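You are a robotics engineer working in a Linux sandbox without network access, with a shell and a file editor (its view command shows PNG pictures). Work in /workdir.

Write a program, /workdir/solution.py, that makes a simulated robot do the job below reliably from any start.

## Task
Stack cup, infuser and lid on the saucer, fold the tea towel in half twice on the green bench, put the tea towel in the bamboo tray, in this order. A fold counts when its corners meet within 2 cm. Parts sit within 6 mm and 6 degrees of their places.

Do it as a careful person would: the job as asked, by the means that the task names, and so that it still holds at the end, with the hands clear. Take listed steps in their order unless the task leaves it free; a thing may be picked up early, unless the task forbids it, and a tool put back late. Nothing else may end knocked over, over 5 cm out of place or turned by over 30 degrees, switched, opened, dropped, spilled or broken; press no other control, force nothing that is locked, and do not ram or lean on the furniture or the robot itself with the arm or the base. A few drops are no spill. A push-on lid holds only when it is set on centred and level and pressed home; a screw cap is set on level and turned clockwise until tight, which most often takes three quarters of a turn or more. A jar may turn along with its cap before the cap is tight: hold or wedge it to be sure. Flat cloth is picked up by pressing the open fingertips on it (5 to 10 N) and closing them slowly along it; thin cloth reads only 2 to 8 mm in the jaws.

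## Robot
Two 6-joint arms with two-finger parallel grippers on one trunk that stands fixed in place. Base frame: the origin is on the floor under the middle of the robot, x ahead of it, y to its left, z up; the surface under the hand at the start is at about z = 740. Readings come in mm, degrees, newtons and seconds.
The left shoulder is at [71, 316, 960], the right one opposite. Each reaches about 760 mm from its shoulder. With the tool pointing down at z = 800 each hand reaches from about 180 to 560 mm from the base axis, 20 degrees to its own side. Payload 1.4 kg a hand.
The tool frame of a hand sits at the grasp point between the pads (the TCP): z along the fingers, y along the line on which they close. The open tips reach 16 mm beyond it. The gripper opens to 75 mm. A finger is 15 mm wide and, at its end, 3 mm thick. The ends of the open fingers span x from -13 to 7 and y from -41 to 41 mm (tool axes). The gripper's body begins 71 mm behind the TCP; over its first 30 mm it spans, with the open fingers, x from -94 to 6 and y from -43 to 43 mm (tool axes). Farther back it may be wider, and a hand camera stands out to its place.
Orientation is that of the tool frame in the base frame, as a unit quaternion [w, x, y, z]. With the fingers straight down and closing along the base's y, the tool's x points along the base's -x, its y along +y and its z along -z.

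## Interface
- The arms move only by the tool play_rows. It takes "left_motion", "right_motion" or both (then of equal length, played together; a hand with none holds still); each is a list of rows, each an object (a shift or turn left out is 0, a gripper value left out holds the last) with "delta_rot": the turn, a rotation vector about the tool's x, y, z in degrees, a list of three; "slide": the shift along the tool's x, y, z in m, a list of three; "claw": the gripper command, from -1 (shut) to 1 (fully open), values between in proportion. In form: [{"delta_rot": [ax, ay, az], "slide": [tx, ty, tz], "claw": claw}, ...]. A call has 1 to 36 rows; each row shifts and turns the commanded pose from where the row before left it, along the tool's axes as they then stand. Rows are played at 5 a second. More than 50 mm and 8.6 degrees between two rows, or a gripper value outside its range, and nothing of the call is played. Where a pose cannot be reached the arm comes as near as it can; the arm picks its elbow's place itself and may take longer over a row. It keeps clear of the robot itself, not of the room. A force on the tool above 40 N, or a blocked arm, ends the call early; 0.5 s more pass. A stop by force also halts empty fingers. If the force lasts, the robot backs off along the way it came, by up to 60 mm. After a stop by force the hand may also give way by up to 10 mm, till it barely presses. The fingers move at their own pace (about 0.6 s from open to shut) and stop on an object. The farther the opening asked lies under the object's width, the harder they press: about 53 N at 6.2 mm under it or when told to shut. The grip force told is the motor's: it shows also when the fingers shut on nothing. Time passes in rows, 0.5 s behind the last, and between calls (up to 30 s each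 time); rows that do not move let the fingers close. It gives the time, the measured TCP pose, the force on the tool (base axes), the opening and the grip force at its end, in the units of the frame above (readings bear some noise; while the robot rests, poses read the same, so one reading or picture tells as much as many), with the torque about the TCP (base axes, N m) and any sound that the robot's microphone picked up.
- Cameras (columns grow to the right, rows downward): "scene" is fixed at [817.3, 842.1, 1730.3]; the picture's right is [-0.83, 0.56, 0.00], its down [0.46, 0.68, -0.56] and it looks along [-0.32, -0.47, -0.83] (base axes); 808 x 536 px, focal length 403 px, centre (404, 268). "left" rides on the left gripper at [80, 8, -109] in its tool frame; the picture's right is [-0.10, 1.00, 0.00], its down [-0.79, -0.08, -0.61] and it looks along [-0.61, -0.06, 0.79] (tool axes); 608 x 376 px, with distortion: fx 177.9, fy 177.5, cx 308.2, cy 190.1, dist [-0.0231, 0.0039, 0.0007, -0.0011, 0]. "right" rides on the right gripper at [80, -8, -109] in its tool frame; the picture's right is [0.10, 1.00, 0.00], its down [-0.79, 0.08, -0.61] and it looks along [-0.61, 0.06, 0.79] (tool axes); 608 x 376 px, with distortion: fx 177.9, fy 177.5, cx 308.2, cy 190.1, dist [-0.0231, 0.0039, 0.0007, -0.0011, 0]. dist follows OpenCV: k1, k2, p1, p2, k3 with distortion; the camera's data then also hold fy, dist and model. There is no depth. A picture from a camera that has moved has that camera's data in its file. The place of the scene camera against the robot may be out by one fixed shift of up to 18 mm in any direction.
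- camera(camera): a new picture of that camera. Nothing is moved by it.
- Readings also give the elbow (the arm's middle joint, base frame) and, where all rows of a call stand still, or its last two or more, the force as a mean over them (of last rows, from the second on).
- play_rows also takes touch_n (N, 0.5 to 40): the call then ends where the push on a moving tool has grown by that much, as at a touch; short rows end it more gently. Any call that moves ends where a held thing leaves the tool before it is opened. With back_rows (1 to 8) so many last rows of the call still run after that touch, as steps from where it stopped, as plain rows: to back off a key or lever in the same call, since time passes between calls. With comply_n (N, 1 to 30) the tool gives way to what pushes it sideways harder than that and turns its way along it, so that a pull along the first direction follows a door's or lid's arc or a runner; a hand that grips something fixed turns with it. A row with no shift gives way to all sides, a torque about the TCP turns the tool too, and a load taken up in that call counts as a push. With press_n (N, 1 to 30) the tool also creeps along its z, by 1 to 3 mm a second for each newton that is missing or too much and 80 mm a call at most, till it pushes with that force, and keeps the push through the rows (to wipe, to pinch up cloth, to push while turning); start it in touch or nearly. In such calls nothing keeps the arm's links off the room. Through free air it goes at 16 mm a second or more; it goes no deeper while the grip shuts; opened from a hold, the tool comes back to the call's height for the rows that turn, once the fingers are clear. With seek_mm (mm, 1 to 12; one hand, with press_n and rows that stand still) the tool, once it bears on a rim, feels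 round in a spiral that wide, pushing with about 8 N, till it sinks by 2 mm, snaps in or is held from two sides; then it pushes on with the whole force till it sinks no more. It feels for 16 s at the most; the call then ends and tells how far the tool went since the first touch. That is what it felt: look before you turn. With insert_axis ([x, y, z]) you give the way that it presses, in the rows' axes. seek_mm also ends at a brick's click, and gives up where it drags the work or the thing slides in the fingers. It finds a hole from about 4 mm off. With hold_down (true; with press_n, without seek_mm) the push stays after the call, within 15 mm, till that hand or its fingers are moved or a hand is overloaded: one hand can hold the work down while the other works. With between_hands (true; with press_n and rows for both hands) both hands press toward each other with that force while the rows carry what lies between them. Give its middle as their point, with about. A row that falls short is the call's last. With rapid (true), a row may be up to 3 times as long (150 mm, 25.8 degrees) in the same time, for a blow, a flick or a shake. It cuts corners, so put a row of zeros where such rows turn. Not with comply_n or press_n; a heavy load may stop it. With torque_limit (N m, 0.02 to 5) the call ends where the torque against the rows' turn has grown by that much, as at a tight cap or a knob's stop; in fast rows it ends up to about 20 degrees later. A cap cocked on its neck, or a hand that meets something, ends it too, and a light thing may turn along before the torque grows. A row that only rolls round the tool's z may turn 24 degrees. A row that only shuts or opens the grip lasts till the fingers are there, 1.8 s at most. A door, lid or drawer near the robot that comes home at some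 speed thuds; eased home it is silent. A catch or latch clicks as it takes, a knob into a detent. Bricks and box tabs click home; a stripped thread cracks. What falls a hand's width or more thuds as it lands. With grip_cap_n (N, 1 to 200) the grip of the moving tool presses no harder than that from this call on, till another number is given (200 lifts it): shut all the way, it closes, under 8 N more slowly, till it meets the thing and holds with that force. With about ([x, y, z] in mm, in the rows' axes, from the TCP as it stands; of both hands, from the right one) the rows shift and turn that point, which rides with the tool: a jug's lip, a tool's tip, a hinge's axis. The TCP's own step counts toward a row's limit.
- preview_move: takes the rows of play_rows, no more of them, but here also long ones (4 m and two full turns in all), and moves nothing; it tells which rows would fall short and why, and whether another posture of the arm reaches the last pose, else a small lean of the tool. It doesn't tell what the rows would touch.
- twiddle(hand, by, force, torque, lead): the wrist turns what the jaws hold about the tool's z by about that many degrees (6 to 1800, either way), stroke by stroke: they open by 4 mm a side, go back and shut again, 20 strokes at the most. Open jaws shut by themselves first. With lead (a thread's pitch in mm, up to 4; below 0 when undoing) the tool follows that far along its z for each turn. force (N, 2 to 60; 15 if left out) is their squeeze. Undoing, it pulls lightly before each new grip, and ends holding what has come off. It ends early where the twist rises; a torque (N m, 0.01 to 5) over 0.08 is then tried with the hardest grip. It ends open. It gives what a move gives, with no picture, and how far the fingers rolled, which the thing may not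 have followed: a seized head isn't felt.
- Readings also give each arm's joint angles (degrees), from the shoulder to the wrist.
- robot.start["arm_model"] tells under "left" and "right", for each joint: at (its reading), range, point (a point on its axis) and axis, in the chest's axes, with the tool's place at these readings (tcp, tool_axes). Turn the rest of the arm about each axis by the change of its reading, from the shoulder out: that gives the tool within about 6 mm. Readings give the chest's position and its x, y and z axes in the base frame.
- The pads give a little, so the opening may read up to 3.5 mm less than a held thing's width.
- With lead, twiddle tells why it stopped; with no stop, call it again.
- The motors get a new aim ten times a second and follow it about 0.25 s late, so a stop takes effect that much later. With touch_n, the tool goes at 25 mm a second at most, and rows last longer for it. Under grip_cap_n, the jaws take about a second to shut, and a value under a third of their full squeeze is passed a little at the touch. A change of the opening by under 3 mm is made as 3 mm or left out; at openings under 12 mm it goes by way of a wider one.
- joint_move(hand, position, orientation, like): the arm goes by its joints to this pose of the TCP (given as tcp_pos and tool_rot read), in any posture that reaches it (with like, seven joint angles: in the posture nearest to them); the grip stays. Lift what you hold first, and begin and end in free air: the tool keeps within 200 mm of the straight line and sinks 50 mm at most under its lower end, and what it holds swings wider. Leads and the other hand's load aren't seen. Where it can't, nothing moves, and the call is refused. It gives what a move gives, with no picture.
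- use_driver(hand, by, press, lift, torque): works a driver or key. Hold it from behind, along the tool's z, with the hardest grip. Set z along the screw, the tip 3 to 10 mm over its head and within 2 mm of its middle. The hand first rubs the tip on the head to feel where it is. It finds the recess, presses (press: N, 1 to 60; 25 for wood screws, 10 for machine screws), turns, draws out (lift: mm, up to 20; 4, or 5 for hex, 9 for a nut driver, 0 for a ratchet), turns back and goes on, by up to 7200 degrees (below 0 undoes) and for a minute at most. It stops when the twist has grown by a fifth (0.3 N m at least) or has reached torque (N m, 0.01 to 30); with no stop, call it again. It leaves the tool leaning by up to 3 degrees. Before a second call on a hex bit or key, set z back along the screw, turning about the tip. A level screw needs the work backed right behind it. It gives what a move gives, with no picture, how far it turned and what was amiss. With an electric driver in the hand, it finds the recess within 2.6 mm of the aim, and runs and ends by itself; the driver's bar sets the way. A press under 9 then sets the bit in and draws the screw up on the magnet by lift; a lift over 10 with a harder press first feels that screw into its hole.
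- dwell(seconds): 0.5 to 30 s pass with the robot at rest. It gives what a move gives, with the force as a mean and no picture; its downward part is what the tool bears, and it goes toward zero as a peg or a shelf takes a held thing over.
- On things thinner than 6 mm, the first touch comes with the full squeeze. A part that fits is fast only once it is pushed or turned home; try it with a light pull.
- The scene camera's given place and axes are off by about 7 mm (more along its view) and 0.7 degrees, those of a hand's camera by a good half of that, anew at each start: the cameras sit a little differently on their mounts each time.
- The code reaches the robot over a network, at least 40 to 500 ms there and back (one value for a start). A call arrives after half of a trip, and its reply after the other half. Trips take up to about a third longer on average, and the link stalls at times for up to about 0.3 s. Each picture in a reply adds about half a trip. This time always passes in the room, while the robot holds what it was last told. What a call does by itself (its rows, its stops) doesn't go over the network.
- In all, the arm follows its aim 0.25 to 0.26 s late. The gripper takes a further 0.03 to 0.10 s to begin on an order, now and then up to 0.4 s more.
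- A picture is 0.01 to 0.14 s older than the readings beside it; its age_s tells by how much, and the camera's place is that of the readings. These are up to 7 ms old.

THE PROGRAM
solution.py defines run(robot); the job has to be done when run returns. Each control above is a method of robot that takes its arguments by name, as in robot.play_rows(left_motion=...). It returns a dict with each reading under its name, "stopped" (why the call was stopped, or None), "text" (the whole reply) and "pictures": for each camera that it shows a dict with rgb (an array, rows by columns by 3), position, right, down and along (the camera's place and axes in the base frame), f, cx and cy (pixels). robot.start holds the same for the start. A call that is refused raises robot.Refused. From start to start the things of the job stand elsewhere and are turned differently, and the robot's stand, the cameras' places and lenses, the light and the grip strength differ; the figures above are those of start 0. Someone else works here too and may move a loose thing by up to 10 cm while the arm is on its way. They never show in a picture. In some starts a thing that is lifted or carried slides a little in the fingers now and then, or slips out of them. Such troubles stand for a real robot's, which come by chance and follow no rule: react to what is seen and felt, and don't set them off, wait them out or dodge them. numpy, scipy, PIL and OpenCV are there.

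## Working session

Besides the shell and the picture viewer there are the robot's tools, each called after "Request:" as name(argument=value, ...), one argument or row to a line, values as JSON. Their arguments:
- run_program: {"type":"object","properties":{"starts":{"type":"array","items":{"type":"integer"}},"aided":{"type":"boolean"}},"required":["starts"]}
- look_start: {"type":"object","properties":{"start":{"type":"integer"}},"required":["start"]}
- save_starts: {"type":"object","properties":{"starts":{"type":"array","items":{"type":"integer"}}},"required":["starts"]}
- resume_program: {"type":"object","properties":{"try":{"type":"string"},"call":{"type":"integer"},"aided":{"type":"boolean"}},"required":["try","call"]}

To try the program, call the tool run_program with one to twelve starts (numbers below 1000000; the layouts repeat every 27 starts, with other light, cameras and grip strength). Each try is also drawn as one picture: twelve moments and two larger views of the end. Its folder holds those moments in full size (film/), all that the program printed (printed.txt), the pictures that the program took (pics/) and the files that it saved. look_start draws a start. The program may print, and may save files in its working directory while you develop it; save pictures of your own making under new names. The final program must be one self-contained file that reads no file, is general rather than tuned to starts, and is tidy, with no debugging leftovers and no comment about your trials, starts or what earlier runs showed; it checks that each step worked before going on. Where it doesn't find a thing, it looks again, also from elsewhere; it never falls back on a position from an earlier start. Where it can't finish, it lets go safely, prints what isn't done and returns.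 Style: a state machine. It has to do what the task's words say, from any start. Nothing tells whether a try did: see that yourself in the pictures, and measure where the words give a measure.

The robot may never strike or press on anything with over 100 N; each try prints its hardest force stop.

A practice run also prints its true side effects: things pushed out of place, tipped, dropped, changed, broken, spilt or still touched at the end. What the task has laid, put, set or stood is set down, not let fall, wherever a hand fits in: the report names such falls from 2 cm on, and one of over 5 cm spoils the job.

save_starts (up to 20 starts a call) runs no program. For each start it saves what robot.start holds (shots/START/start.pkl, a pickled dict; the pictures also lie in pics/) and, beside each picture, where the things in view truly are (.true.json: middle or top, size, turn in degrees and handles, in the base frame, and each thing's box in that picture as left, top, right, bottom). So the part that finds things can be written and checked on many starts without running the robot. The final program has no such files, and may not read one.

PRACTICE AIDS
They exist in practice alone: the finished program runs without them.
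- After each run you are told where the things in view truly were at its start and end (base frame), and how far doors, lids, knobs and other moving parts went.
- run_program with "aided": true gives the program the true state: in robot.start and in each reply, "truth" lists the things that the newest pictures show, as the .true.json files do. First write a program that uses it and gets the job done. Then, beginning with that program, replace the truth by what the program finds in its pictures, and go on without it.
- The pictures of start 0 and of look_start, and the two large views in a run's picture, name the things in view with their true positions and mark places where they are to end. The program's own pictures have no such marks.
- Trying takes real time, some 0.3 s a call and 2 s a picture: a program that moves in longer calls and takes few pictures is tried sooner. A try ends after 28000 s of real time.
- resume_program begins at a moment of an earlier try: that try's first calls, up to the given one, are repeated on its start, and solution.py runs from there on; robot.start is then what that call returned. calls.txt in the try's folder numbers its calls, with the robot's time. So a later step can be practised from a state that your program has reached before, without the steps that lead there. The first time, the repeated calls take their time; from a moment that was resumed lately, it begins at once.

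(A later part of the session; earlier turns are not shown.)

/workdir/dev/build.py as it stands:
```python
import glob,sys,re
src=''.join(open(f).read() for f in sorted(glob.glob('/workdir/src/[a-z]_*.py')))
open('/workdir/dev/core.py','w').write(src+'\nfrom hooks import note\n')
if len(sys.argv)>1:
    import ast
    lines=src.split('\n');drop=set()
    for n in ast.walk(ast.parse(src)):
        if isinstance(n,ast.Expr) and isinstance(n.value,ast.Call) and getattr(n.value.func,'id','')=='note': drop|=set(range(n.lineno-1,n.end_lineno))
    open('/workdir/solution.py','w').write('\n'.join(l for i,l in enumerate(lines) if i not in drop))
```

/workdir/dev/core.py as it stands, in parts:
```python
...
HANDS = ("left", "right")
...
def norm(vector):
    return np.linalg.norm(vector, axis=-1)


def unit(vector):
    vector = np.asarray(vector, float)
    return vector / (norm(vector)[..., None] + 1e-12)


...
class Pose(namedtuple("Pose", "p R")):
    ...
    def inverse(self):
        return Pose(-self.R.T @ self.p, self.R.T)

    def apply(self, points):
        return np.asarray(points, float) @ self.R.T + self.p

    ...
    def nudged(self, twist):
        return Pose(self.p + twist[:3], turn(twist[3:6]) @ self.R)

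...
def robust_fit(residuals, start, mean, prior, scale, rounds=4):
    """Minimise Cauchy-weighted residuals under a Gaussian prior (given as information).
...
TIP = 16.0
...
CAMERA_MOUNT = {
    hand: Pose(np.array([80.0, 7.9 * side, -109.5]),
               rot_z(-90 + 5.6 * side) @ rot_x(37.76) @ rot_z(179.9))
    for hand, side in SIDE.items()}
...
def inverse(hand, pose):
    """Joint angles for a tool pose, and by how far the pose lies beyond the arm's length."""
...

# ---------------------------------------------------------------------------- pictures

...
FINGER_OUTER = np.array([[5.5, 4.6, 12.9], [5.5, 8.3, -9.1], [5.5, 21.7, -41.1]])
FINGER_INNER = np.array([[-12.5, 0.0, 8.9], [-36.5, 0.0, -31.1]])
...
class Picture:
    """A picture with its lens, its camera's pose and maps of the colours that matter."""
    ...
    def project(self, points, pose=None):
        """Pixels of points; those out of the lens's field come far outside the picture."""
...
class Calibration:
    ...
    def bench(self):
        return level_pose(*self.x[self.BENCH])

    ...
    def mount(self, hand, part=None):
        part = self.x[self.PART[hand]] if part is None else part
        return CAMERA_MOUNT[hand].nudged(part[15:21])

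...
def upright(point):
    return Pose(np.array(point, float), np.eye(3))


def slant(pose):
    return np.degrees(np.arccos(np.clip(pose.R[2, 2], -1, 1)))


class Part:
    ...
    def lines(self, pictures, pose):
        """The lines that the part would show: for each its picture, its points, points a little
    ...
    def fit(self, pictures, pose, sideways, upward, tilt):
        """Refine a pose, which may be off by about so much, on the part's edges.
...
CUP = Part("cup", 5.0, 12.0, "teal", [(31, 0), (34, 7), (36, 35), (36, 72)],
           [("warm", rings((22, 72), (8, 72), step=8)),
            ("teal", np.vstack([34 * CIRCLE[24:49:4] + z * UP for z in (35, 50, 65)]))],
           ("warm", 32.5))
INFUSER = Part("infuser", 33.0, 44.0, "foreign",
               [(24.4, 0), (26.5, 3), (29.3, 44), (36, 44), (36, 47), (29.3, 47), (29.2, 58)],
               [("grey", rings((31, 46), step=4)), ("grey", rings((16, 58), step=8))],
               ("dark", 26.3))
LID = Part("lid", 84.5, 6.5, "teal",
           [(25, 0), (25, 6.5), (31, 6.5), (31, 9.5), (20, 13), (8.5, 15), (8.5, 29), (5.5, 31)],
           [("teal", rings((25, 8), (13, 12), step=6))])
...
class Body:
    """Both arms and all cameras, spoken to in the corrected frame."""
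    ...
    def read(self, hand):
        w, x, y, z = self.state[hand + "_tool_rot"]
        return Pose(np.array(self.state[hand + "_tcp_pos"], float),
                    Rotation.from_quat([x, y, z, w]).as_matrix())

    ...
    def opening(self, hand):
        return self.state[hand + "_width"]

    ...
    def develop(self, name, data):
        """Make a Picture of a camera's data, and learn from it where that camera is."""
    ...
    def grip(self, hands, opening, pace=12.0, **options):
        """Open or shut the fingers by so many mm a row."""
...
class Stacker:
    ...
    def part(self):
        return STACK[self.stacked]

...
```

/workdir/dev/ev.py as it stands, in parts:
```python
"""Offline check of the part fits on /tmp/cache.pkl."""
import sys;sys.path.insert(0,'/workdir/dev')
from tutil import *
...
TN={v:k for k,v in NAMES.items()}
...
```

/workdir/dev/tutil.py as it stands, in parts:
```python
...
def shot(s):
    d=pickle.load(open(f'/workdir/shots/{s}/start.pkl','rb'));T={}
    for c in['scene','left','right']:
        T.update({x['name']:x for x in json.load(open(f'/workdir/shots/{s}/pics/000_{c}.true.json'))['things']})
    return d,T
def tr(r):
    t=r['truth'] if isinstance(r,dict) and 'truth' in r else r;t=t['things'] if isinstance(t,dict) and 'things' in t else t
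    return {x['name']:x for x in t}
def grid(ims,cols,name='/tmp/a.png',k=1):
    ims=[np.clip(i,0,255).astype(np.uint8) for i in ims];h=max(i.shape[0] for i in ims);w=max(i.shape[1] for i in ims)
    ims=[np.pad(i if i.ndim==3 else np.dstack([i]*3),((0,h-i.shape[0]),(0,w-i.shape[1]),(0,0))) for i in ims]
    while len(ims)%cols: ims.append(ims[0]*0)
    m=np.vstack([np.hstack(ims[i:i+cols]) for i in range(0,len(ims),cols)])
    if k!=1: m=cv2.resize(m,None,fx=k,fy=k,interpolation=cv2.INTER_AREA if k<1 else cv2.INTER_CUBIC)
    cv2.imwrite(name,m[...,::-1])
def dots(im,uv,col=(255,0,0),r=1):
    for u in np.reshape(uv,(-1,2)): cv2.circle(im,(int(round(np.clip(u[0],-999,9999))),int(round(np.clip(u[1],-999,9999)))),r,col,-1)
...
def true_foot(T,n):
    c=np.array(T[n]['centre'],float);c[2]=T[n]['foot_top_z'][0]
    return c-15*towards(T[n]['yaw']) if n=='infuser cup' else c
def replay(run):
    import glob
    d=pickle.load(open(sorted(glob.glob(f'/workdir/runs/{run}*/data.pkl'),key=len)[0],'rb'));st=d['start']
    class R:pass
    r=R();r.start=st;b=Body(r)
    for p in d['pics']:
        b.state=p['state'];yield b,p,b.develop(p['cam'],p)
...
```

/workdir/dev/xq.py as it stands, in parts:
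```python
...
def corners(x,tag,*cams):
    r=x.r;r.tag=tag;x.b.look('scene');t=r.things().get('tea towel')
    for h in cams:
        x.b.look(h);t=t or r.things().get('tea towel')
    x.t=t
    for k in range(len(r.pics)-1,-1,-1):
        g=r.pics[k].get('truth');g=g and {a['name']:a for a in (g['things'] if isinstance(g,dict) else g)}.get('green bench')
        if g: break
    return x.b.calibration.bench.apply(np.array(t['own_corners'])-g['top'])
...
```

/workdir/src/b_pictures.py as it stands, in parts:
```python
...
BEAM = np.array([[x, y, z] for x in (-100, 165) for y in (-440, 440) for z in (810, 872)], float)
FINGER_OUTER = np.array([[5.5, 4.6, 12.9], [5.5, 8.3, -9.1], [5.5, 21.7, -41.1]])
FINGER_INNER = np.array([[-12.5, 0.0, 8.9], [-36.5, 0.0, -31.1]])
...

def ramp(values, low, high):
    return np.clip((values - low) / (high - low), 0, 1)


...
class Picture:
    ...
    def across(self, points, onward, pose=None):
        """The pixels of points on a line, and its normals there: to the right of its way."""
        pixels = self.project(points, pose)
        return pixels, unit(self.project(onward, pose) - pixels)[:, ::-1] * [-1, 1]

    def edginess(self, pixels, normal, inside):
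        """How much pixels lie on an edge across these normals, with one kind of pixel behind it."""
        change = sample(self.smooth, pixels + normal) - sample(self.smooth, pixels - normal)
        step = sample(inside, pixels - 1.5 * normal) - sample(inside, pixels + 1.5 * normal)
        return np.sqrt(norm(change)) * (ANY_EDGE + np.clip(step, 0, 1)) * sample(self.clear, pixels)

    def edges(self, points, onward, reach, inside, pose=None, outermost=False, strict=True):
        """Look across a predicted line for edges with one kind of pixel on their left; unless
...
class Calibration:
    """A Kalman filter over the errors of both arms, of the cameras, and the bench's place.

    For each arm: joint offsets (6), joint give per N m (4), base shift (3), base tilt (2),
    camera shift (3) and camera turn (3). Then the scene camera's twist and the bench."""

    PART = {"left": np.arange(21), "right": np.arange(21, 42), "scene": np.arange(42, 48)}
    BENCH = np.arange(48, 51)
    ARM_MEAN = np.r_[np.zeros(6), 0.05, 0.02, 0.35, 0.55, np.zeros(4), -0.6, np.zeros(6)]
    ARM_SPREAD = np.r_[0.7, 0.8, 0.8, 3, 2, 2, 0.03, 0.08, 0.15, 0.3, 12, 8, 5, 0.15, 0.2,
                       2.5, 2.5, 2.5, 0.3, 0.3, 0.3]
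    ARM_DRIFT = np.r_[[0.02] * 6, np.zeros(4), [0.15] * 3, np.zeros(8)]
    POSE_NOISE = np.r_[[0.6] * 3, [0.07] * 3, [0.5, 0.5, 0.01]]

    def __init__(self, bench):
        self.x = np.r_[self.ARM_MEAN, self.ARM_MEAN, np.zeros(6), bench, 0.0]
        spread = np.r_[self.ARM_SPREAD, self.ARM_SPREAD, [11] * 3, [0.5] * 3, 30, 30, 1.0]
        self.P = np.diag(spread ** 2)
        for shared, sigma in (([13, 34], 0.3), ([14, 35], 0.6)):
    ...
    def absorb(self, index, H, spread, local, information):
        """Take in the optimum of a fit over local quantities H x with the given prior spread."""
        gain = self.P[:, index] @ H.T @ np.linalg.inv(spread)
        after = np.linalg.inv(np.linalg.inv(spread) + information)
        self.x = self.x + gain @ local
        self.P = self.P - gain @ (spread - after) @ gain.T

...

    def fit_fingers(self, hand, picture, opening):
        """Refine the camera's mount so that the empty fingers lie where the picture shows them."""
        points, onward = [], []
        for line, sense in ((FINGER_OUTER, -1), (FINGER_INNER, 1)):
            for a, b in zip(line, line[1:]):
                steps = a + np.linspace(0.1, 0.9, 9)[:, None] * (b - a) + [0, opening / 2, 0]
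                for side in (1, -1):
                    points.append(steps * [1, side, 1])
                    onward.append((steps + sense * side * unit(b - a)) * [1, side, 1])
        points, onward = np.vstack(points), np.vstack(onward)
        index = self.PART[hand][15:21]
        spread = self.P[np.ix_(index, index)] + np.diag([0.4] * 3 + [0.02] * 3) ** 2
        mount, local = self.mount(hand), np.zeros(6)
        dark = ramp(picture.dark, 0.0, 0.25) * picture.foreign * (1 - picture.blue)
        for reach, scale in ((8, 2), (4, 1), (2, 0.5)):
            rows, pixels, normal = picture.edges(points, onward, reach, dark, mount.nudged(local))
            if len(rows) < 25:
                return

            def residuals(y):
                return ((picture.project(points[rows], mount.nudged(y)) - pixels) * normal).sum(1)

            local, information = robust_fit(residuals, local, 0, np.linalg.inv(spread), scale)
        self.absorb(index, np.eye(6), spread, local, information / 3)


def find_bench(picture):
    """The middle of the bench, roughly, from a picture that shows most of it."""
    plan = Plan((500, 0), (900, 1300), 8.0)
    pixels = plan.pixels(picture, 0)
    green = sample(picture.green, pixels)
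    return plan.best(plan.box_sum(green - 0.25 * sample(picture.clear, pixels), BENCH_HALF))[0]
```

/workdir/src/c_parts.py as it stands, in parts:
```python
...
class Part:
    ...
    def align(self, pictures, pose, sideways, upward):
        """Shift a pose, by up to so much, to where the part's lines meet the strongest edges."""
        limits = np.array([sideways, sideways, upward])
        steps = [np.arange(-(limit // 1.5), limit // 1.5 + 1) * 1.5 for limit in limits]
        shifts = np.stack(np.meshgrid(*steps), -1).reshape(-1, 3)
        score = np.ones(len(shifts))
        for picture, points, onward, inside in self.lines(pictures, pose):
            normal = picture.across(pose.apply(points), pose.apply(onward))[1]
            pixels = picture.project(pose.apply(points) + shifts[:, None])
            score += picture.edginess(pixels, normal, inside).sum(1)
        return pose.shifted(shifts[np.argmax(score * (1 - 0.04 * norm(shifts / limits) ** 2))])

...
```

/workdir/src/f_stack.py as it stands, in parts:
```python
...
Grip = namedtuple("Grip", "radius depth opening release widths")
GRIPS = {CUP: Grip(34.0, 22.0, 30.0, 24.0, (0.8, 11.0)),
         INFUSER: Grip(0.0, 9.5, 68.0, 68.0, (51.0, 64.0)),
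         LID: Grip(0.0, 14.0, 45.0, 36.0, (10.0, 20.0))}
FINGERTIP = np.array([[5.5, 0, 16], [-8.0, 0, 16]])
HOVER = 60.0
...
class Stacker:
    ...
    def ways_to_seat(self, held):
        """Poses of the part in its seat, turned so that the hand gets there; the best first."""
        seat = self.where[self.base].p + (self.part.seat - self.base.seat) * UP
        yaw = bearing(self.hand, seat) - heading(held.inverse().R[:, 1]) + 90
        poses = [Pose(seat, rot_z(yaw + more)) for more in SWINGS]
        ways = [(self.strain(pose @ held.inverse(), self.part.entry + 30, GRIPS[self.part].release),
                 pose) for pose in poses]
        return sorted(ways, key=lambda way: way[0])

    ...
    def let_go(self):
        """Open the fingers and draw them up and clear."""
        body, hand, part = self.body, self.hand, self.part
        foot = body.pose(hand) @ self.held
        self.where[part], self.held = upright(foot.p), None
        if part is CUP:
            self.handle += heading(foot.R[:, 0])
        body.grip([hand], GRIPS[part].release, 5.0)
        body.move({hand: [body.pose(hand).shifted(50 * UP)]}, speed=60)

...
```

View /tmp/a.png

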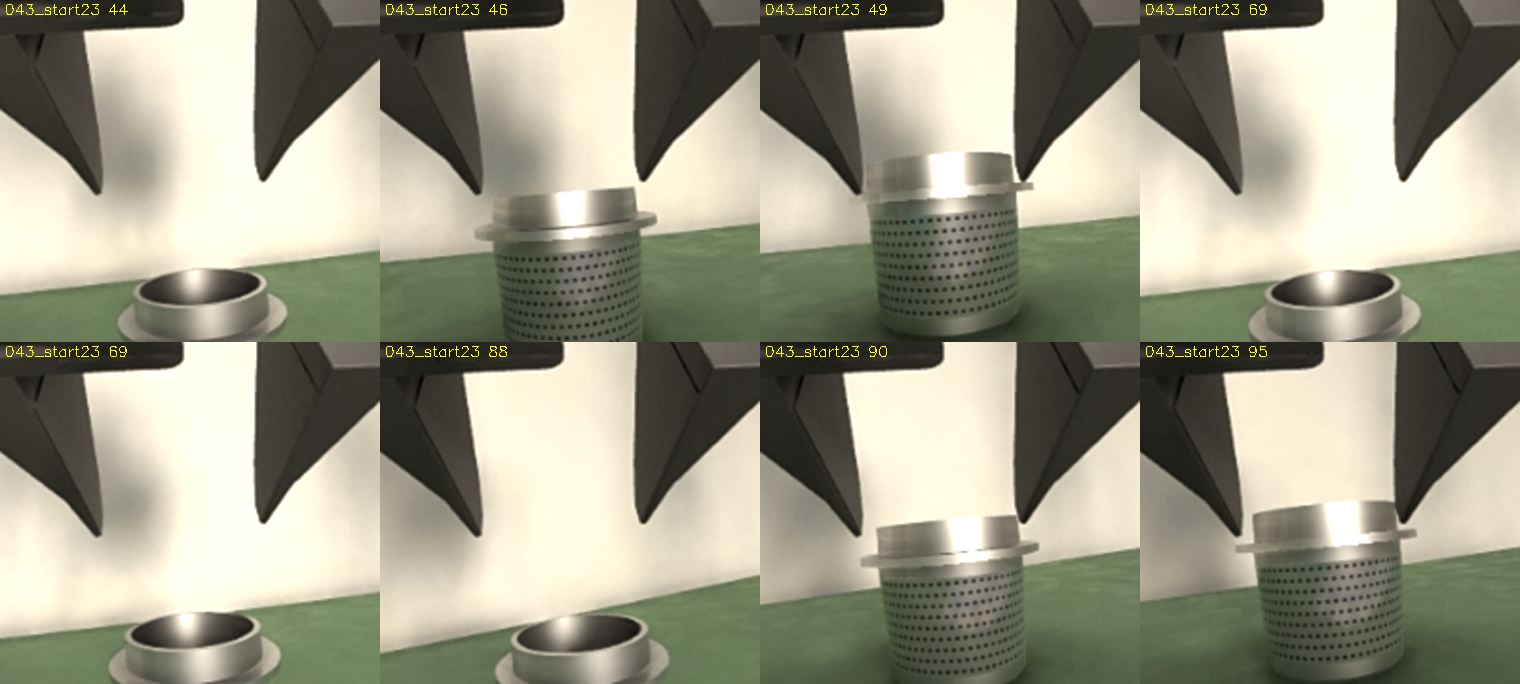

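```bash
cd /workdir; cat > /tmp/fo.py <<'E'
import sys;sys.path.insert(0,'/workdir/dev')
from ev import *
ims=[]
for spec in sys.argv[1:]:
    run,name,calls=spec.split(':');part=getattr(core,name);calls=list(map(int,calls.split(',')))
    for b,p,P in replay(run):
        if p['call'] in calls:
            T=tr(p['truth']);foot=b.calibration.bench.apply(true_foot(T,TN[name])-T['green bench']['top'])
            pose,sh=part.fit([P],upright(foot),16,5,3);tool=P.pose@b.calibration.mount('left').inverse();w=b.opening('left')/2
            tips=np.array([[x,s*(w+y),z] for s in(1,-1) for x,y,z in((5.5,0,16),(-8,0,16),(5.5,3,16),(5.5,0,0))])
            print(run,p['call'],'share',round(sh,2),'slant',slant(pose).round(1),'w',2*w,'cam-vs-body',tool.p-b.pose('left').p,'tips',(pose.inverse().apply(tool.apply(tips[[0,4]]))-0).round(1).tolist(),'truth tilt',T[TN[name]]['tilt'])
            c=P.project(tool.apply([[0,0,16]]))[0].astype(int);half=62;k=6;o=c-[half,half//2]
            im=cv2.resize(np.clip(P.rgb*1.2,0,255).astype(np.uint8)[o[1]:o[1]+half,o[0]:o[0]+2*half],None,fx=k,fy=k,interpolation=cv2.INTER_CUBIC);f=lambda uv:(uv-o+.5)*k-.5
            dots(im,f(P.project(tool.apply(tips))),(255,0,0),2)
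            for _,pts,on,ins in part.lines([P],pose): dots(im,f(P.project(pose.apply(pts))),(255,255,0),1)
            ims.append(np.ascontiguousarray(im[::-1,::-1]))
grid(ims,2)
E
python3 /tmp/fo.py 043_start23:INFUSER:49,95 043_start8:INFUSER:48,54 043_start12:INFUSER:47,48,49,50,51,52,53,54; grep -n "infuser\|closed\|at grip" runs/043_start12/notes.txt | head -12 | cut -c1-100; grep "closed\|at grip\|grip " runs/043_start17/notes.txt
```

```text
043_start23 49 share 0.86 slant 0.1 w 67.7 cam-vs-body [-0.03  0.02  0.03] tips [[6.2, 33.4, 57.0], [0.5, -34.0, 57.3]] truth tilt 0
043_start23 95 share 0.52 slant 2.3 w 68.0 cam-vs-body [-0.03  0.02  0.02] tips [[15.4, 32.5, 58.5], [-9.9, -30.7, 58.8]] truth tilt 0
043_start8 48 share 0.79 slant 0.1 w 68.4 cam-vs-body [-0.    0.01  0.  ] tips [[1.7, 33.1, 50.4], [-4.9, -35.0, 50.6]] truth tilt 0
043_start8 54 share 0.8 slant 3.2 w 63.4 cam-vs-body [ 0.01  0.   -0.01] tips [[3.6, 28.8, 49.1], [-2.2, -34.3, 45.5]] truth tilt 3
043_start12 48 share 0.82 slant 0.1 w 68.3 cam-vs-body [-0.01  0.    0.02] tips [[8.0, 32.4, 50.8], [-15.8, -31.6, 50.9]] truth tilt 0
043_start12 52 share 0.59 slant 0.3 w 57.0 cam-vs-body [ 0.   -0.   -0.01] tips [[3.3, 29.3, 51.0], [-16.8, -24.1, 51.1]] truth tilt 1
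6:[22 18] at grip [1.5,0.2,0.4]
7:[23 21] closed 7.30 [1.5,0.6,0.9]
23:[39 35] grip infuser (45, 0, 0) 41.34
24:[42 38] measure infuser 0.87 [1.0,-1.2,-0.7] 0.13
25:[44 40] measure infuser 0.81 [0.4,0.1,0.0] 0.08
26:[48 43] measure infuser 0.82 [0.4,0.6,0.6] 0.05
27:[49 44] at grip [0.3,-0.7,0.2]
28:[50 48] closed 57.00 [2.1,-1.4,0.7]
29:[52 49] held infuser 0.80 [2.3,-1.6,-0.9,0.3,-0.0,-0.0] 1.07
31:[55 55] held infuser 0.81 [0.6,-1.3,0.1,-1.9,-0.6,-0.0] 1.42
33:[59 58] held infuser 0.77 [0.2,0.3,0.3,-0.4,-0.2,0.0] 0.27
36:[61 59] held infuser 0.78 [0.1,-0.3,-0.4,0.3,0.1,0.0] 0.50
[9 6] grip cup (0, 15, -1) 2.49
[18 17] at grip [0.4,-0.7,-0.1]
[19 19] closed 7.50 [-2.1,0.4,-0.8]
[37 37] grip infuser (27, 0, 0) 16.20
[48 47] at grip [0.8,0.9,0.6]
[49 50] closed 57.30 [1.8,-0.1,0.7]
[72 72] grip lid (48, 0, 0) 55.19
[83 83] at grip [-0.7,0.4,0.1]
[84 86] closed 16.50 [-0.6,-0.7,0.1]
```

View /tmp/a.png

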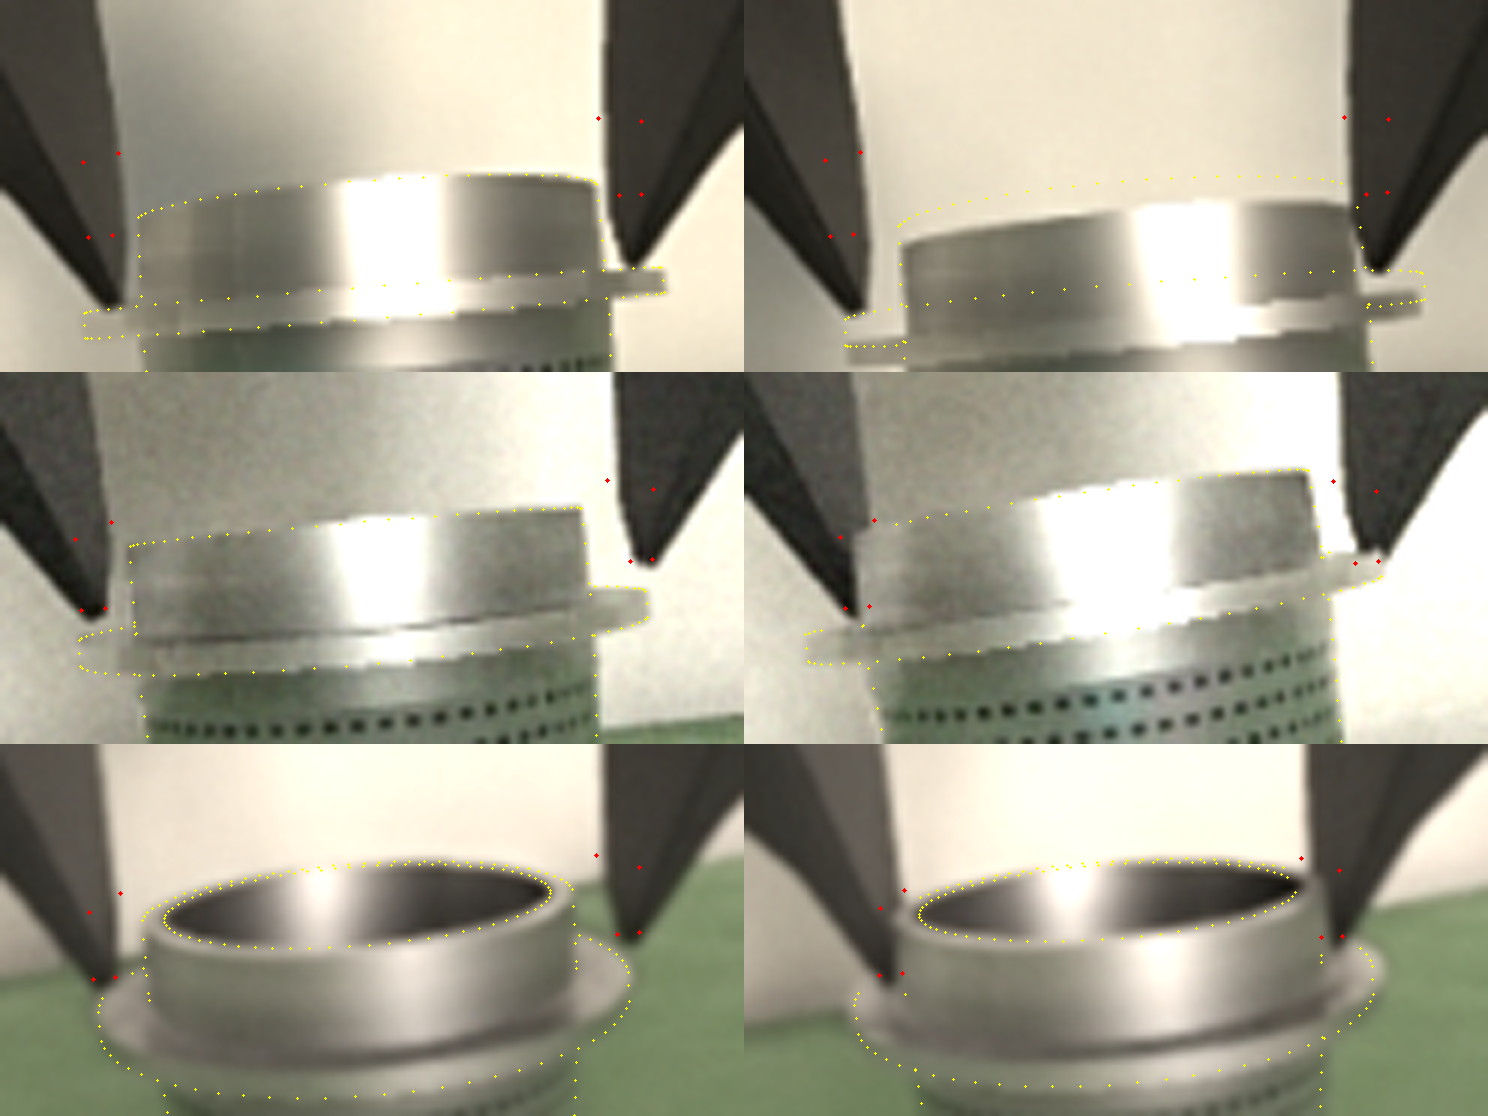

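```bash
cd /workdir; cat > /tmp/fm.py <<'E'
import sys;sys.path.insert(0,'/workdir/dev')
from tutil import *
ims=[];M=[]
for s in range(40):
    d,T=shot(s)
    class R: start=d
    b=Body(R)
    for h in HANDS:
        m=b.calibration.mount(h);P=b.develop(h,d['pictures'][h]) if 0 else Picture(d['pictures'][h],m);M.append(b.calibration.x[b.calibration.PART[h]][15:21])
        if len(sys.argv)>1 and s not in list(map(int,sys.argv[1].split(','))): continue
        w=b.opening(h)/2;line=np.vstack([FINGER_OUTER,FINGER_INNER,[[5.5,0,16],[5.5,3,16]]])+[0,w,0];pts=np.vstack([line,line*[1,-1,1]])
        o=np.array([215,160]);k=4;im=cv2.resize(np.clip(P.rgb*1.5,0,255).astype(np.uint8)[160:260,215:400],None,fx=k,fy=k,interpolation=cv2.INTER_CUBIC)
        dots(im,(P.project(pts,m)-o+.5)*k-.5,(255,0,0),2);dots(im,(P.project(pts,CAMERA_MOUNT[h])-o+.5)*k-.5,(0,255,255),1);cv2.putText(im,f'{s} {h} {M[-1][:3].round(1)}',(4,14),0,.5,(255,255,0),1);ims.append(im)
M=np.array(M);print(M.mean(0),M.std(0),abs(M).max(0));print([(i//2,i%2,M[i,:3].round(1).tolist()) for i in np.flatnonzero(abs(M[:,:3]).max(1)>5)])
grid(ims[:8],2)
E
python3 /tmp/fm.py 23,8,12,17; grep -h "" /dev/null; python3 - <<'E'
import pickle,numpy as np
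np.set_printoptions(precision=2,suppress=True,linewidth=200)
d=pickle.load(open('/workdir/runs/043_start23/data.pkl','rb'))
for p in d['pics'][:40:4]: print(p['call'],p['x'][15:21],np.sqrt(np.diag(p['P']))[15:21])
E
```

```text
[ 0.95 -0.59  0.95 -0.01  0.05  0.03] [2.96 2.1  2.9  0.1  0.09 0.08] [7.27 5.64 7.29 0.26 0.41 0.23]
[(np.int64(1), np.int64(0), [-3.7, -0.1, 6.2]), (np.int64(1), np.int64(1), [-6.5, -0.6, 2.4]), (np.int64(9), np.int64(0), [-1.3, -3.6, 6.1]), (np.int64(12), np.int64(1), [-0.9, -1.4, 6.1]), (np.int64(13), np.int64(1), [6.7, 0.1, 7.0]), (np.int64(16), np.int64(0), [-0.7, -3.6, 6.0]), (np.int64(16), np.int64(1), [7.3, -1.3, -1.8]), (np.int64(23), np.int64(0), [6.1, -3.4, 6.0]), (np.int64(30), np.int64(1), [0.5, 0.4, 5.9]), (np.int64(31), np.int64(1), [5.7, -0.9, 7.3]), (np.int64(32), np.int64(0), [3.1, 0.0, -5.1]), (np.int64(32), np.int64(1), [5.8, 1.7, -1.4]), (np.int64(33), np.int64(1), [-3.2, 0.2, 5.6]), (np.int64(36), np.int64(0), [6.0, -2.2, -2.4]), (np.int64(36), np.int64(1), [-1.4, 1.0, 5.3]), (np.int64(37), np.int64(0), [3.4, -5.6, -2.4]), (np.int64(37), np.int64(1), [5.8, 1.3, -4.8]), (np.int64(38), np.int64(1), [1.4, -5.2, 1.2])]
3 [ 6.07 -3.39  5.96  0.07  0.41  0.02] [1.07 0.93 1.88 0.29 0.29 0.29]
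12 [ 5.06 -3.64  7.91  0.11  0.75  0.03] [0.73 0.79 1.41 0.24 0.24 0.29]
25 [ 5.18 -3.73  7.89  0.07  0.62  0.03] [0.72 0.79 1.37 0.23 0.21 0.29]
40 [ 5.18 -3.84  8.51  0.1   0.27  0.04] [0.64 0.71 1.33 0.09 0.08 0.29]
54 [ 4.68 -3.84  7.5   0.18  0.36  0.05] [0.62 0.7  1.22 0.08 0.06 0.29]
65 [ 4.92 -3.74  8.25  0.18  0.37  0.06] [0.52 0.67 1.07 0.07 0.06 0.28]
79 [ 4.74 -3.76  8.22  0.2   0.39  0.07] [0.51 0.67 1.06 0.07 0.06 0.28]
88 [ 4.94 -3.65  8.72  0.19  0.41  0.09] [0.46 0.65 0.95 0.07 0.06 0.28]
103 [ 4.84 -3.65  8.61  0.2   0.43  0.09] [0.44 0.65 0.91 0.07 0.06 0.28]
110 [ 5.09 -3.57  8.8   0.19  0.43  0.11] [0.41 0.64 0.84 0.07 0.05 0.28]
```

View /tmp/a.png

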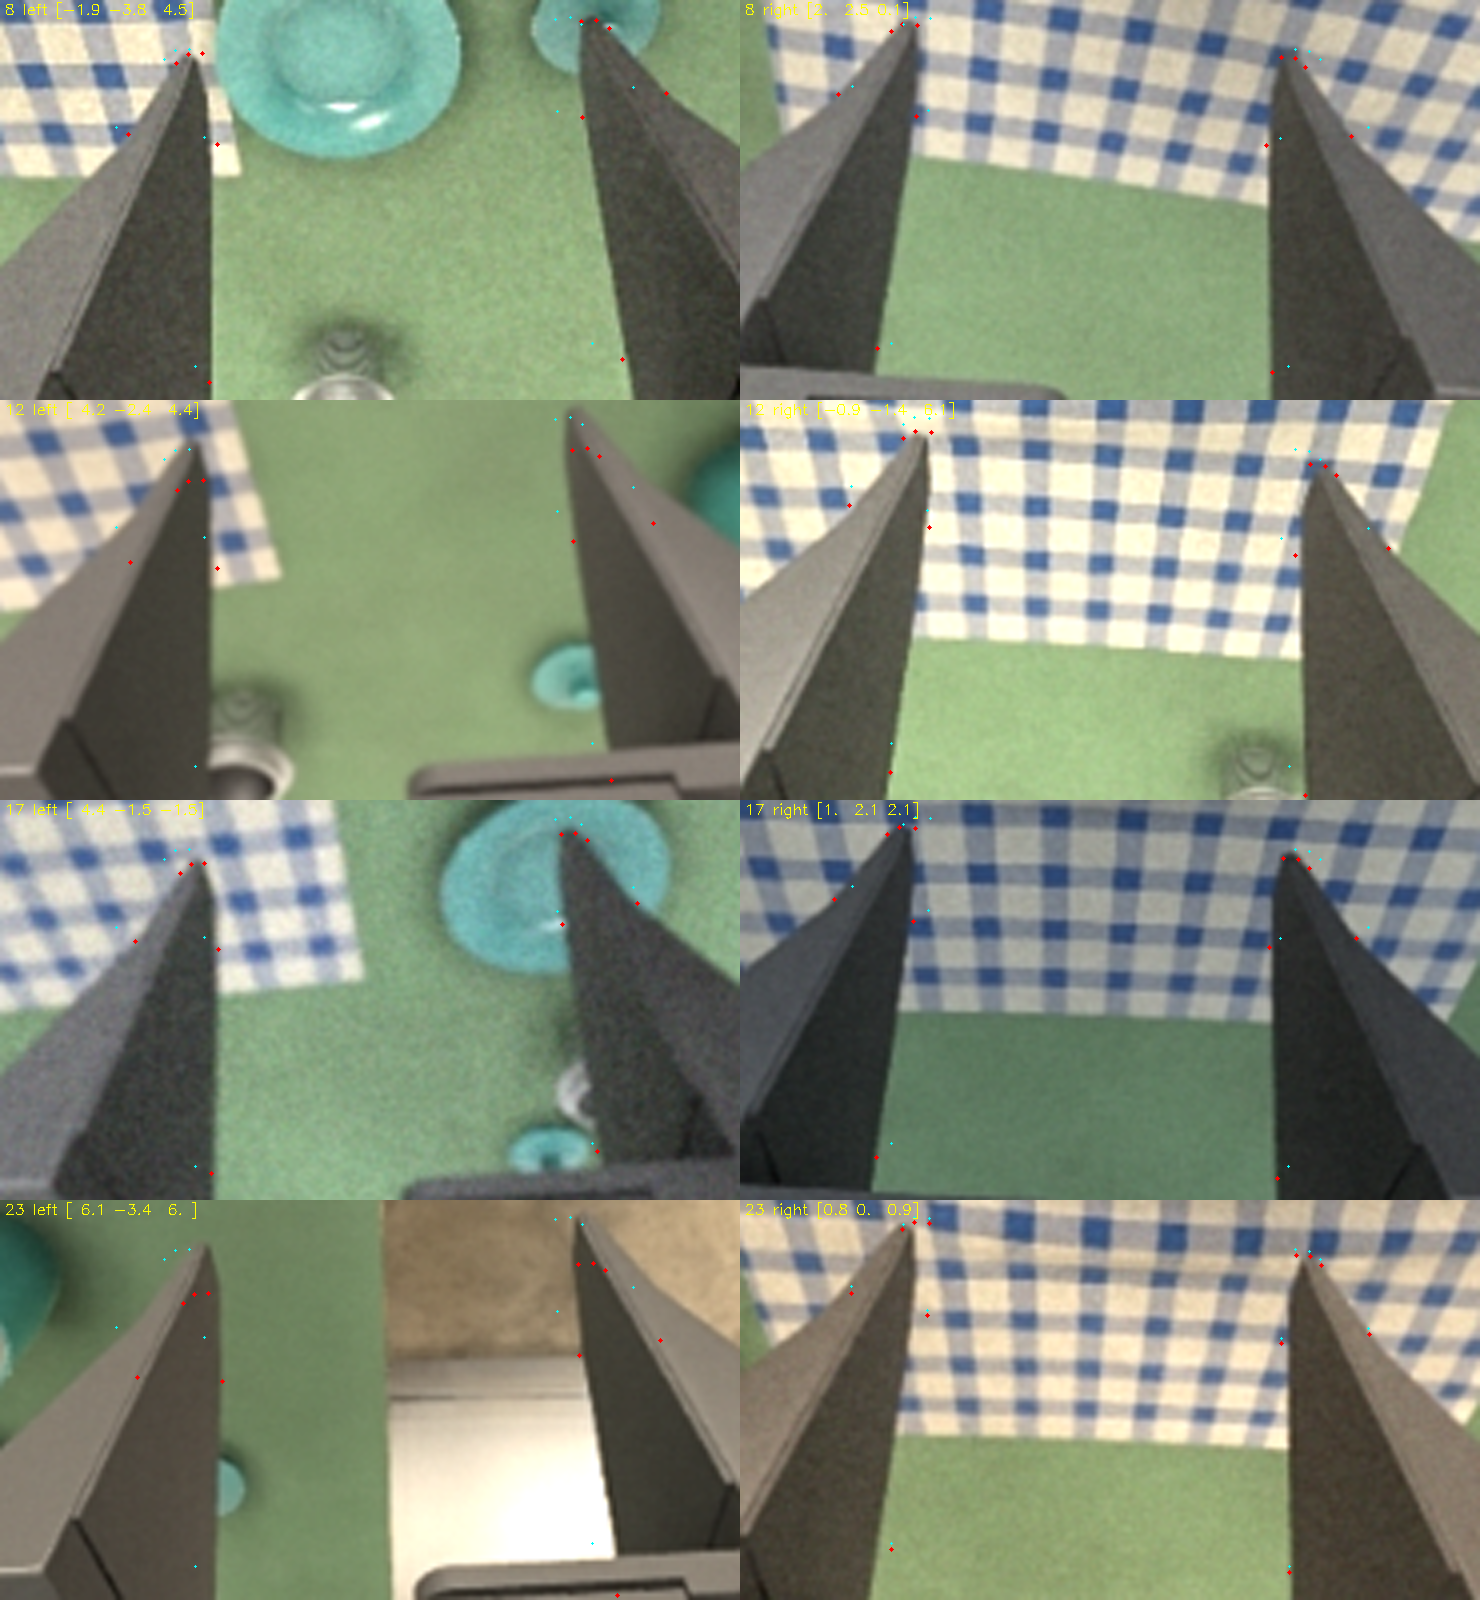

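```bash
cd /workdir; python3 - <<'E'
s=open('src/b_pictures.py').read()
a=s.index('    def fit_fingers(');b=s.index('def find_bench(')
s=s[:a]+'''    def fit_fingers(self, hand, picture, opening):
        """Refine the camera's mount so that the empty fingers lie where the picture shows them."""
        points, onward = [], []
        for a, b in (*zip(FINGER_OUTER, FINGER_OUTER[1:]), FINGER_INNER):
            steps = a + np.linspace(0.15, 0.85, 8)[:, None] * (b - a) + [0, opening / 2, 0]
            for side in (1, -1):
                points.append(steps * [1, side, 1])
                onward.append((steps + side * unit(b - a)) * [1, side, 1])
        points, onward = np.vstack(points), np.vstack(onward)
        index = self.PART[hand][15:21]
        spread = self.P[np.ix_(index, index)] + np.diag([0.4] * 3 + [0.02] * 3) ** 2
        prior, mount = np.linalg.inv(spread), self.mount(hand)
        finger = (picture.foreign * (1 - picture.blue) * (1 - picture.teal)
                  * ramp(picture.dark, -0.45, -0.2))
        shifts = lattice([9, 9, 9], 1.0)
        score = picture.edginess(picture.project(points - shifts[:, None], mount),
                                 picture.across(points, onward, mount)[1], finger).mean(1)
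        local = np.r_[shifts[np.argmax(score * (1 - 0.001 * norm(shifts) ** 2))], 0, 0, 0]
        for scale in (1.0, 0.5):
            rows, pixels, normal = picture.edges(points, onward, 2, finger, mount.nudged(local))
            if len(rows) < 0.6 * len(points):
                return

            def residuals(y):
                return ((picture.project(points[rows], mount.nudged(y)) - pixels) * normal).sum(1)

            local, information = robust_fit(residuals, local, 0, prior, scale)
        self.absorb(index, np.eye(6), spread, local, information / 3)


'''+s[b:]
s=s.replace('FINGER_OUTER = np.array([[5.5, 4.6, 12.9], [5.5, 8.3, -9.1], [5.5, 21.7, -41.1]])','''FINGER_OUTER = np.array([[5.5, 21.7, -41.1], [5.5, 8.3, -9.1], [5.5, 3.0, 16.0], [5.5, 0.8, 16.0]])''')
s=s.replace('''def ramp(''','''def lattice(limits, step):
    """The points of a regular grid that reaches so far to all sides of the origin."""
    axes = [np.arange(-(limit // step), limit // step + 1) * step for limit in limits]
    return np.stack(np.meshgrid(*axes), -1).reshape(-1, len(axes))


def ramp(''',1)
open('src/b_pictures.py','w').write(s)
s=open('src/c_parts.py').read()
s=s.replace('''        steps = [np.arange(-(limit // 1.5), limit // 1.5 + 1) * 1.5 for limit in limits]
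        shifts = np.stack(np.meshgrid(*steps), -1).reshape(-1, 3)
''','''        shifts = lattice(limits, 1.5)
''')
open('src/c_parts.py','w').write(s)
E
python3 dev/build.py; python3 /tmp/fm.py 23,8,12,1
```

```text
[ 0.57 -0.48  0.72 -0.01 -0.11  0.04] [2.91 2.19 3.11 0.1  0.1  0.12] [6.68 5.5  8.93 0.3  0.33 0.3 ]
[(np.int64(1), np.int64(0), [-3.6, 0.0, 6.1]), (np.int64(1), np.int64(1), [-6.7, -0.5, 3.4]), (np.int64(8), np.int64(0), [-1.8, -3.7, 5.2]), (np.int64(9), np.int64(0), [-1.0, -3.5, 5.9]), (np.int64(12), np.int64(1), [-0.8, -1.7, 7.0]), (np.int64(13), np.int64(1), [6.6, 0.3, 6.4]), (np.int64(14), np.int64(0), [4.0, -5.0, 2.3]), (np.int64(19), np.int64(1), [-0.4, 3.4, 5.0]), (np.int64(30), np.int64(1), [0.2, 0.5, 6.4]), (np.int64(31), np.int64(0), [-6.1, -1.4, 8.9]), (np.int64(32), np.int64(0), [3.3, 0.2, -5.5]), (np.int64(32), np.int64(1), [5.8, 1.8, -1.4]), (np.int64(33), np.int64(0), [5.1, -0.8, -2.0]), (np.int64(33), np.int64(1), [-3.2, -0.0, 5.6]), (np.int64(35), np.int64(1), [5.0, -0.5, -0.1]), (np.int64(36), np.int64(0), [6.4, -2.4, -3.5]), (np.int64(36), np.int64(1), [-1.4, 1.3, 5.2]), (np.int64(37), np.int64(0), [3.6, -5.5, -2.5]), (np.int64(37), np.int64(1), [6.0, 1.4, -4.8])]
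```

View /tmp/a.png

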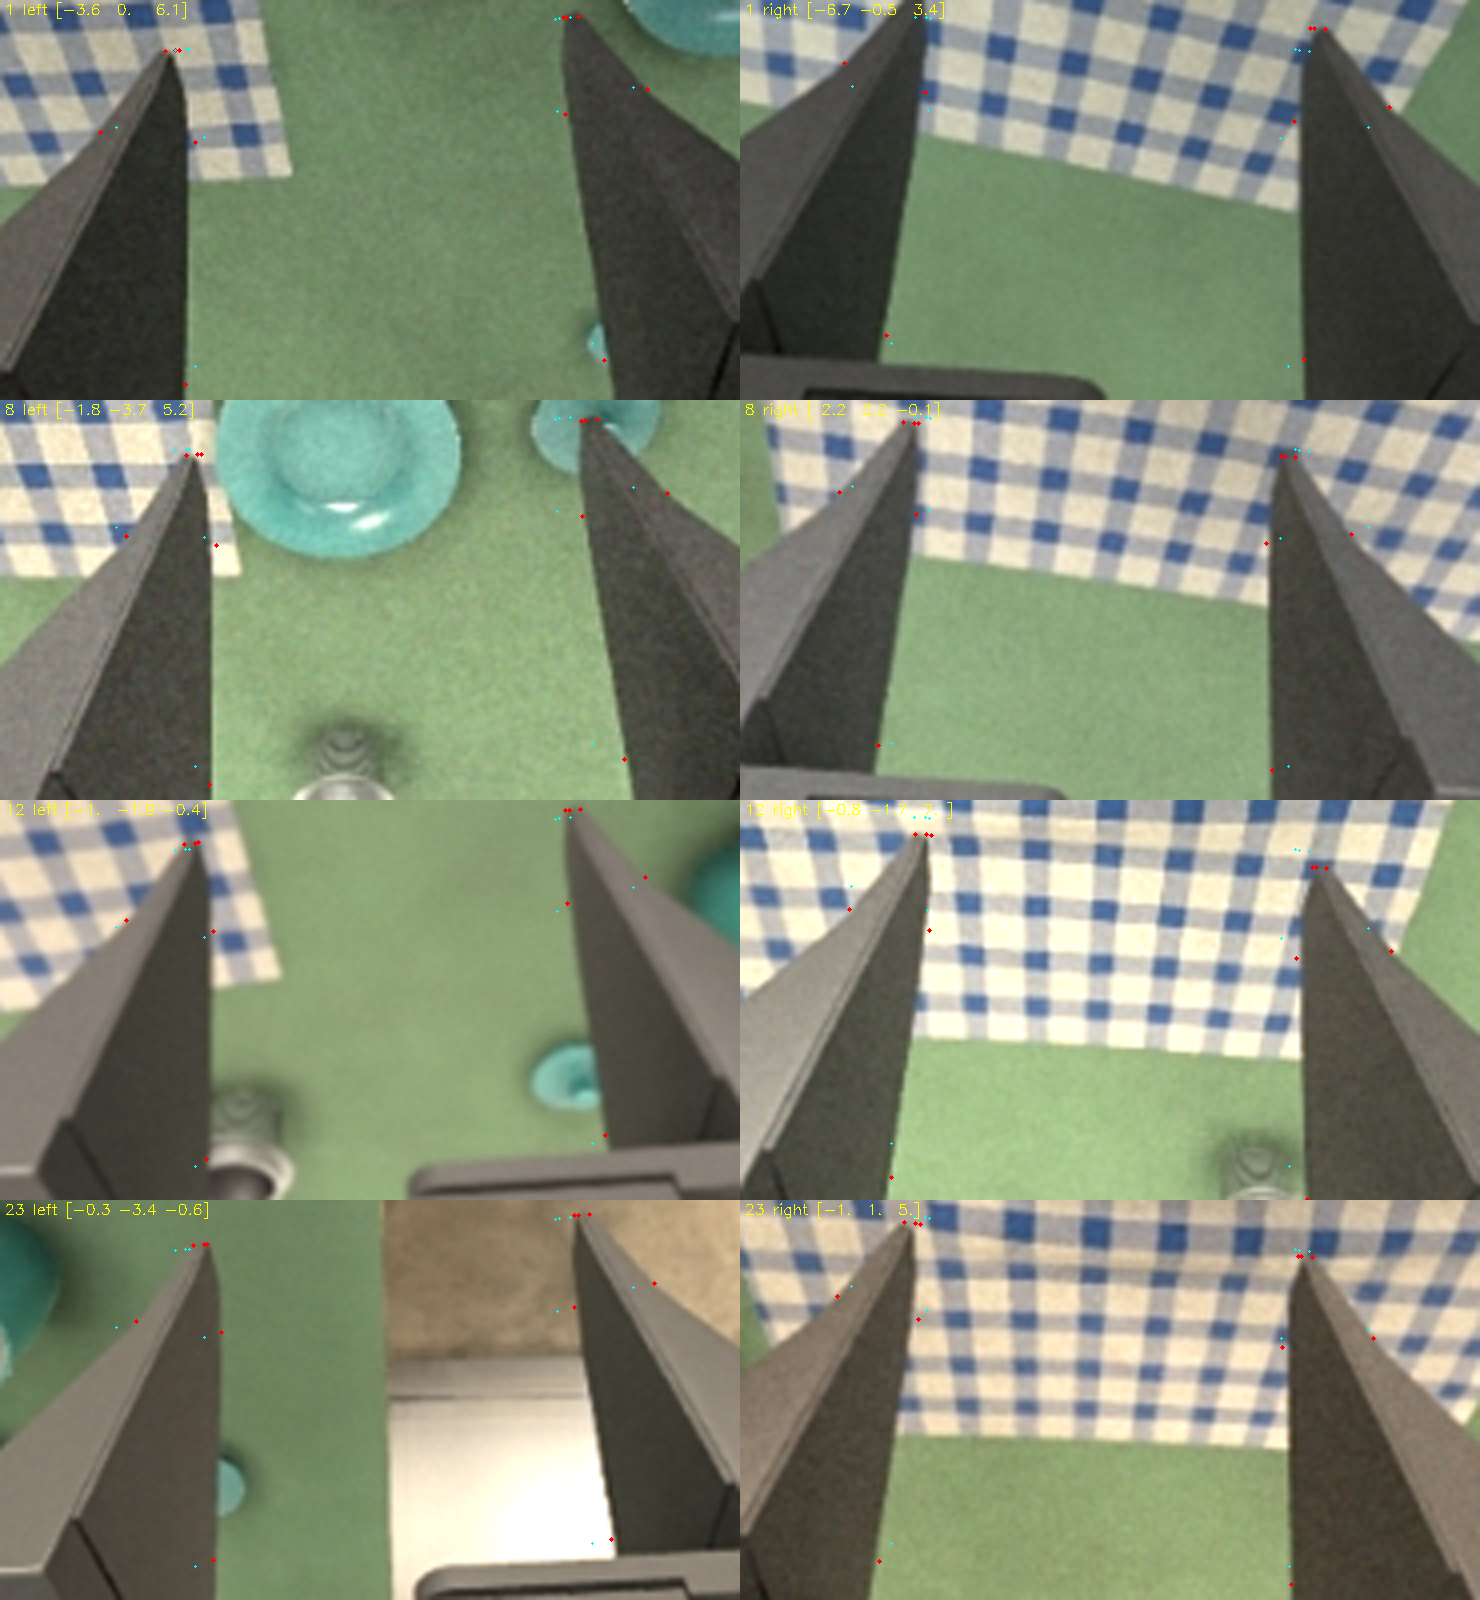

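```bash
cd /workdir; python3 - <<'E'
s=open('src/b_pictures.py').read()
s=s.replace('2.5, 2.5, 2.5, 0.3, 0.3, 0.3]','3, 3, 3, 0.3, 0.3, 0.3]').replace('lattice([9, 9, 9], 1.0)','lattice([10, 10, 10], 1.0)')
s=s.replace('''        local = np.r_[shifts[np.argmax(score * (1 - 0.001 * norm(shifts) ** 2))], 0, 0, 0]''','''        score *= np.exp(-0.008 * (shifts @ prior[:3, :3] * shifts).sum(1))
        local = np.r_[shifts[np.argmax(score)], 0, 0, 0]''')
open('src/b_pictures.py','w').write(s)
s=open('src/f_stack.py').read()
s=s.replace('''GRIPS = {CUP: Grip(34.0, 22.0, 30.0, 24.0, (0.8, 11.0)),
         INFUSER: Grip(0.0, 9.5, 68.0, 68.0, (51.0, 64.0)),
         LID: Grip(0.0, 14.0, 45.0, 36.0, (10.0, 20.0))}
FINGERTIP = np.array([[5.5, 0, 16], [-8.0, 0, 16]])''','''GRIPS = {CUP: Grip(34.0, 22.0, 30.0, 17.0, (0.8, 11.0)),
         INFUSER: Grip(0.0, 9.0, 67.0, 11.0, (51.0, 66.0)),
         LID: Grip(0.0, 14.5, 45.0, 19.0, (10.0, 20.0))}
FINGERTIP = np.array([[7.0, 0, TIP], [-8.0, 0, TIP]])''')
s=s.replace('self.part.entry + 30, GRIPS[self.part].release)','self.part.entry + 30, GRIPS[self.part].opening)')
s=s.replace('body.grip([hand], GRIPS[part].release, 5.0)','body.grip([hand], body.opening(hand) + GRIPS[part].release, 5.0)')
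open('src/f_stack.py','w').write(s)
E
python3 dev/build.py; python3 - <<'E'
import sys,glob;sys.path.insert(0,'/workdir/dev')
from tutil import *
for run in sorted(glob.glob('/workdir/runs/04[1-3]_*'))+sorted(glob.glob('/workdir/runs/004_*')):
    d=pickle.load(open(run+'/data.pkl','rb'));X=[];miss=0
    if 'start' not in d: continue
    for p in [dict(d['start']['pictures']['left'],cam='left',state=d['start'])]+d['pics']:
        if p['cam']!='left' or 'state' not in p or p['state']['left_width']<73: continue
        c=Calibration([500,0]);P=Picture(p,CAMERA_MOUNT['left'],p.get('chroma',{}).get('left'));c.fit_fingers('left',P,p['state']['left_width'])
        if c.x[15:18].any(): X.append(c.x[15:18])
        else: miss+=1
    X=np.array(X);print(run[14:],len(X),miss,np.median(X,0),abs(X-np.median(X,0)).max(0))
E
```

```text
041_start10 2 1 [ 2.07 -0.39  3.59] [0.04 0.17 0.26]
041_start2 3 0 [-1.96  2.02  0.72] [0.02 0.15 0.8 ]
042_start1 3 0 [-3.6  -0.01  6.69] [0.18 0.03 0.75]
042_start12 3 0 [-0.66 -1.97 -0.39] [0.35 0.25 0.93]
042_start17 3 0 [ 4.75 -1.41 -1.87] [0.17 0.26 0.77]
042_start20 3 0 [-3.56 -3.81  3.53] [0.07 0.03 0.14]
042_start23 12 0 [-0.02 -3.32 -0.7 ] [0.2  0.12 0.32]
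042_start26 3 0 [1.54 2.3  3.82] [0.11 0.06 0.1 ]
042_start3 12 0 [-1.58 -2.32 -2.05] [0.17 0.17 0.77]
042_start8 12 0 [-1.8  -3.62  5.64] [0.25 0.17 2.07]
043_start12 3 0 [-0.67 -2.03 -1.12] [0.34 0.09 0.73]
043_start17 3 0 [ 4.78 -1.35 -2.25] [0.24 0.23 0.32]
043_start23 10 0 [ 0.03 -3.32 -0.82] [0.19 0.11 0.23]
043_start8 3 0 [-1.83 -3.69  5.61] [0.16 0.08 0.63]
004_start2 33 3 [-1.89  1.98  0.63] [0.57 0.5  1.54]
004_start24 34 3 [-3.49 -0.4   3.14] [0.46 0.29 1.64]
```

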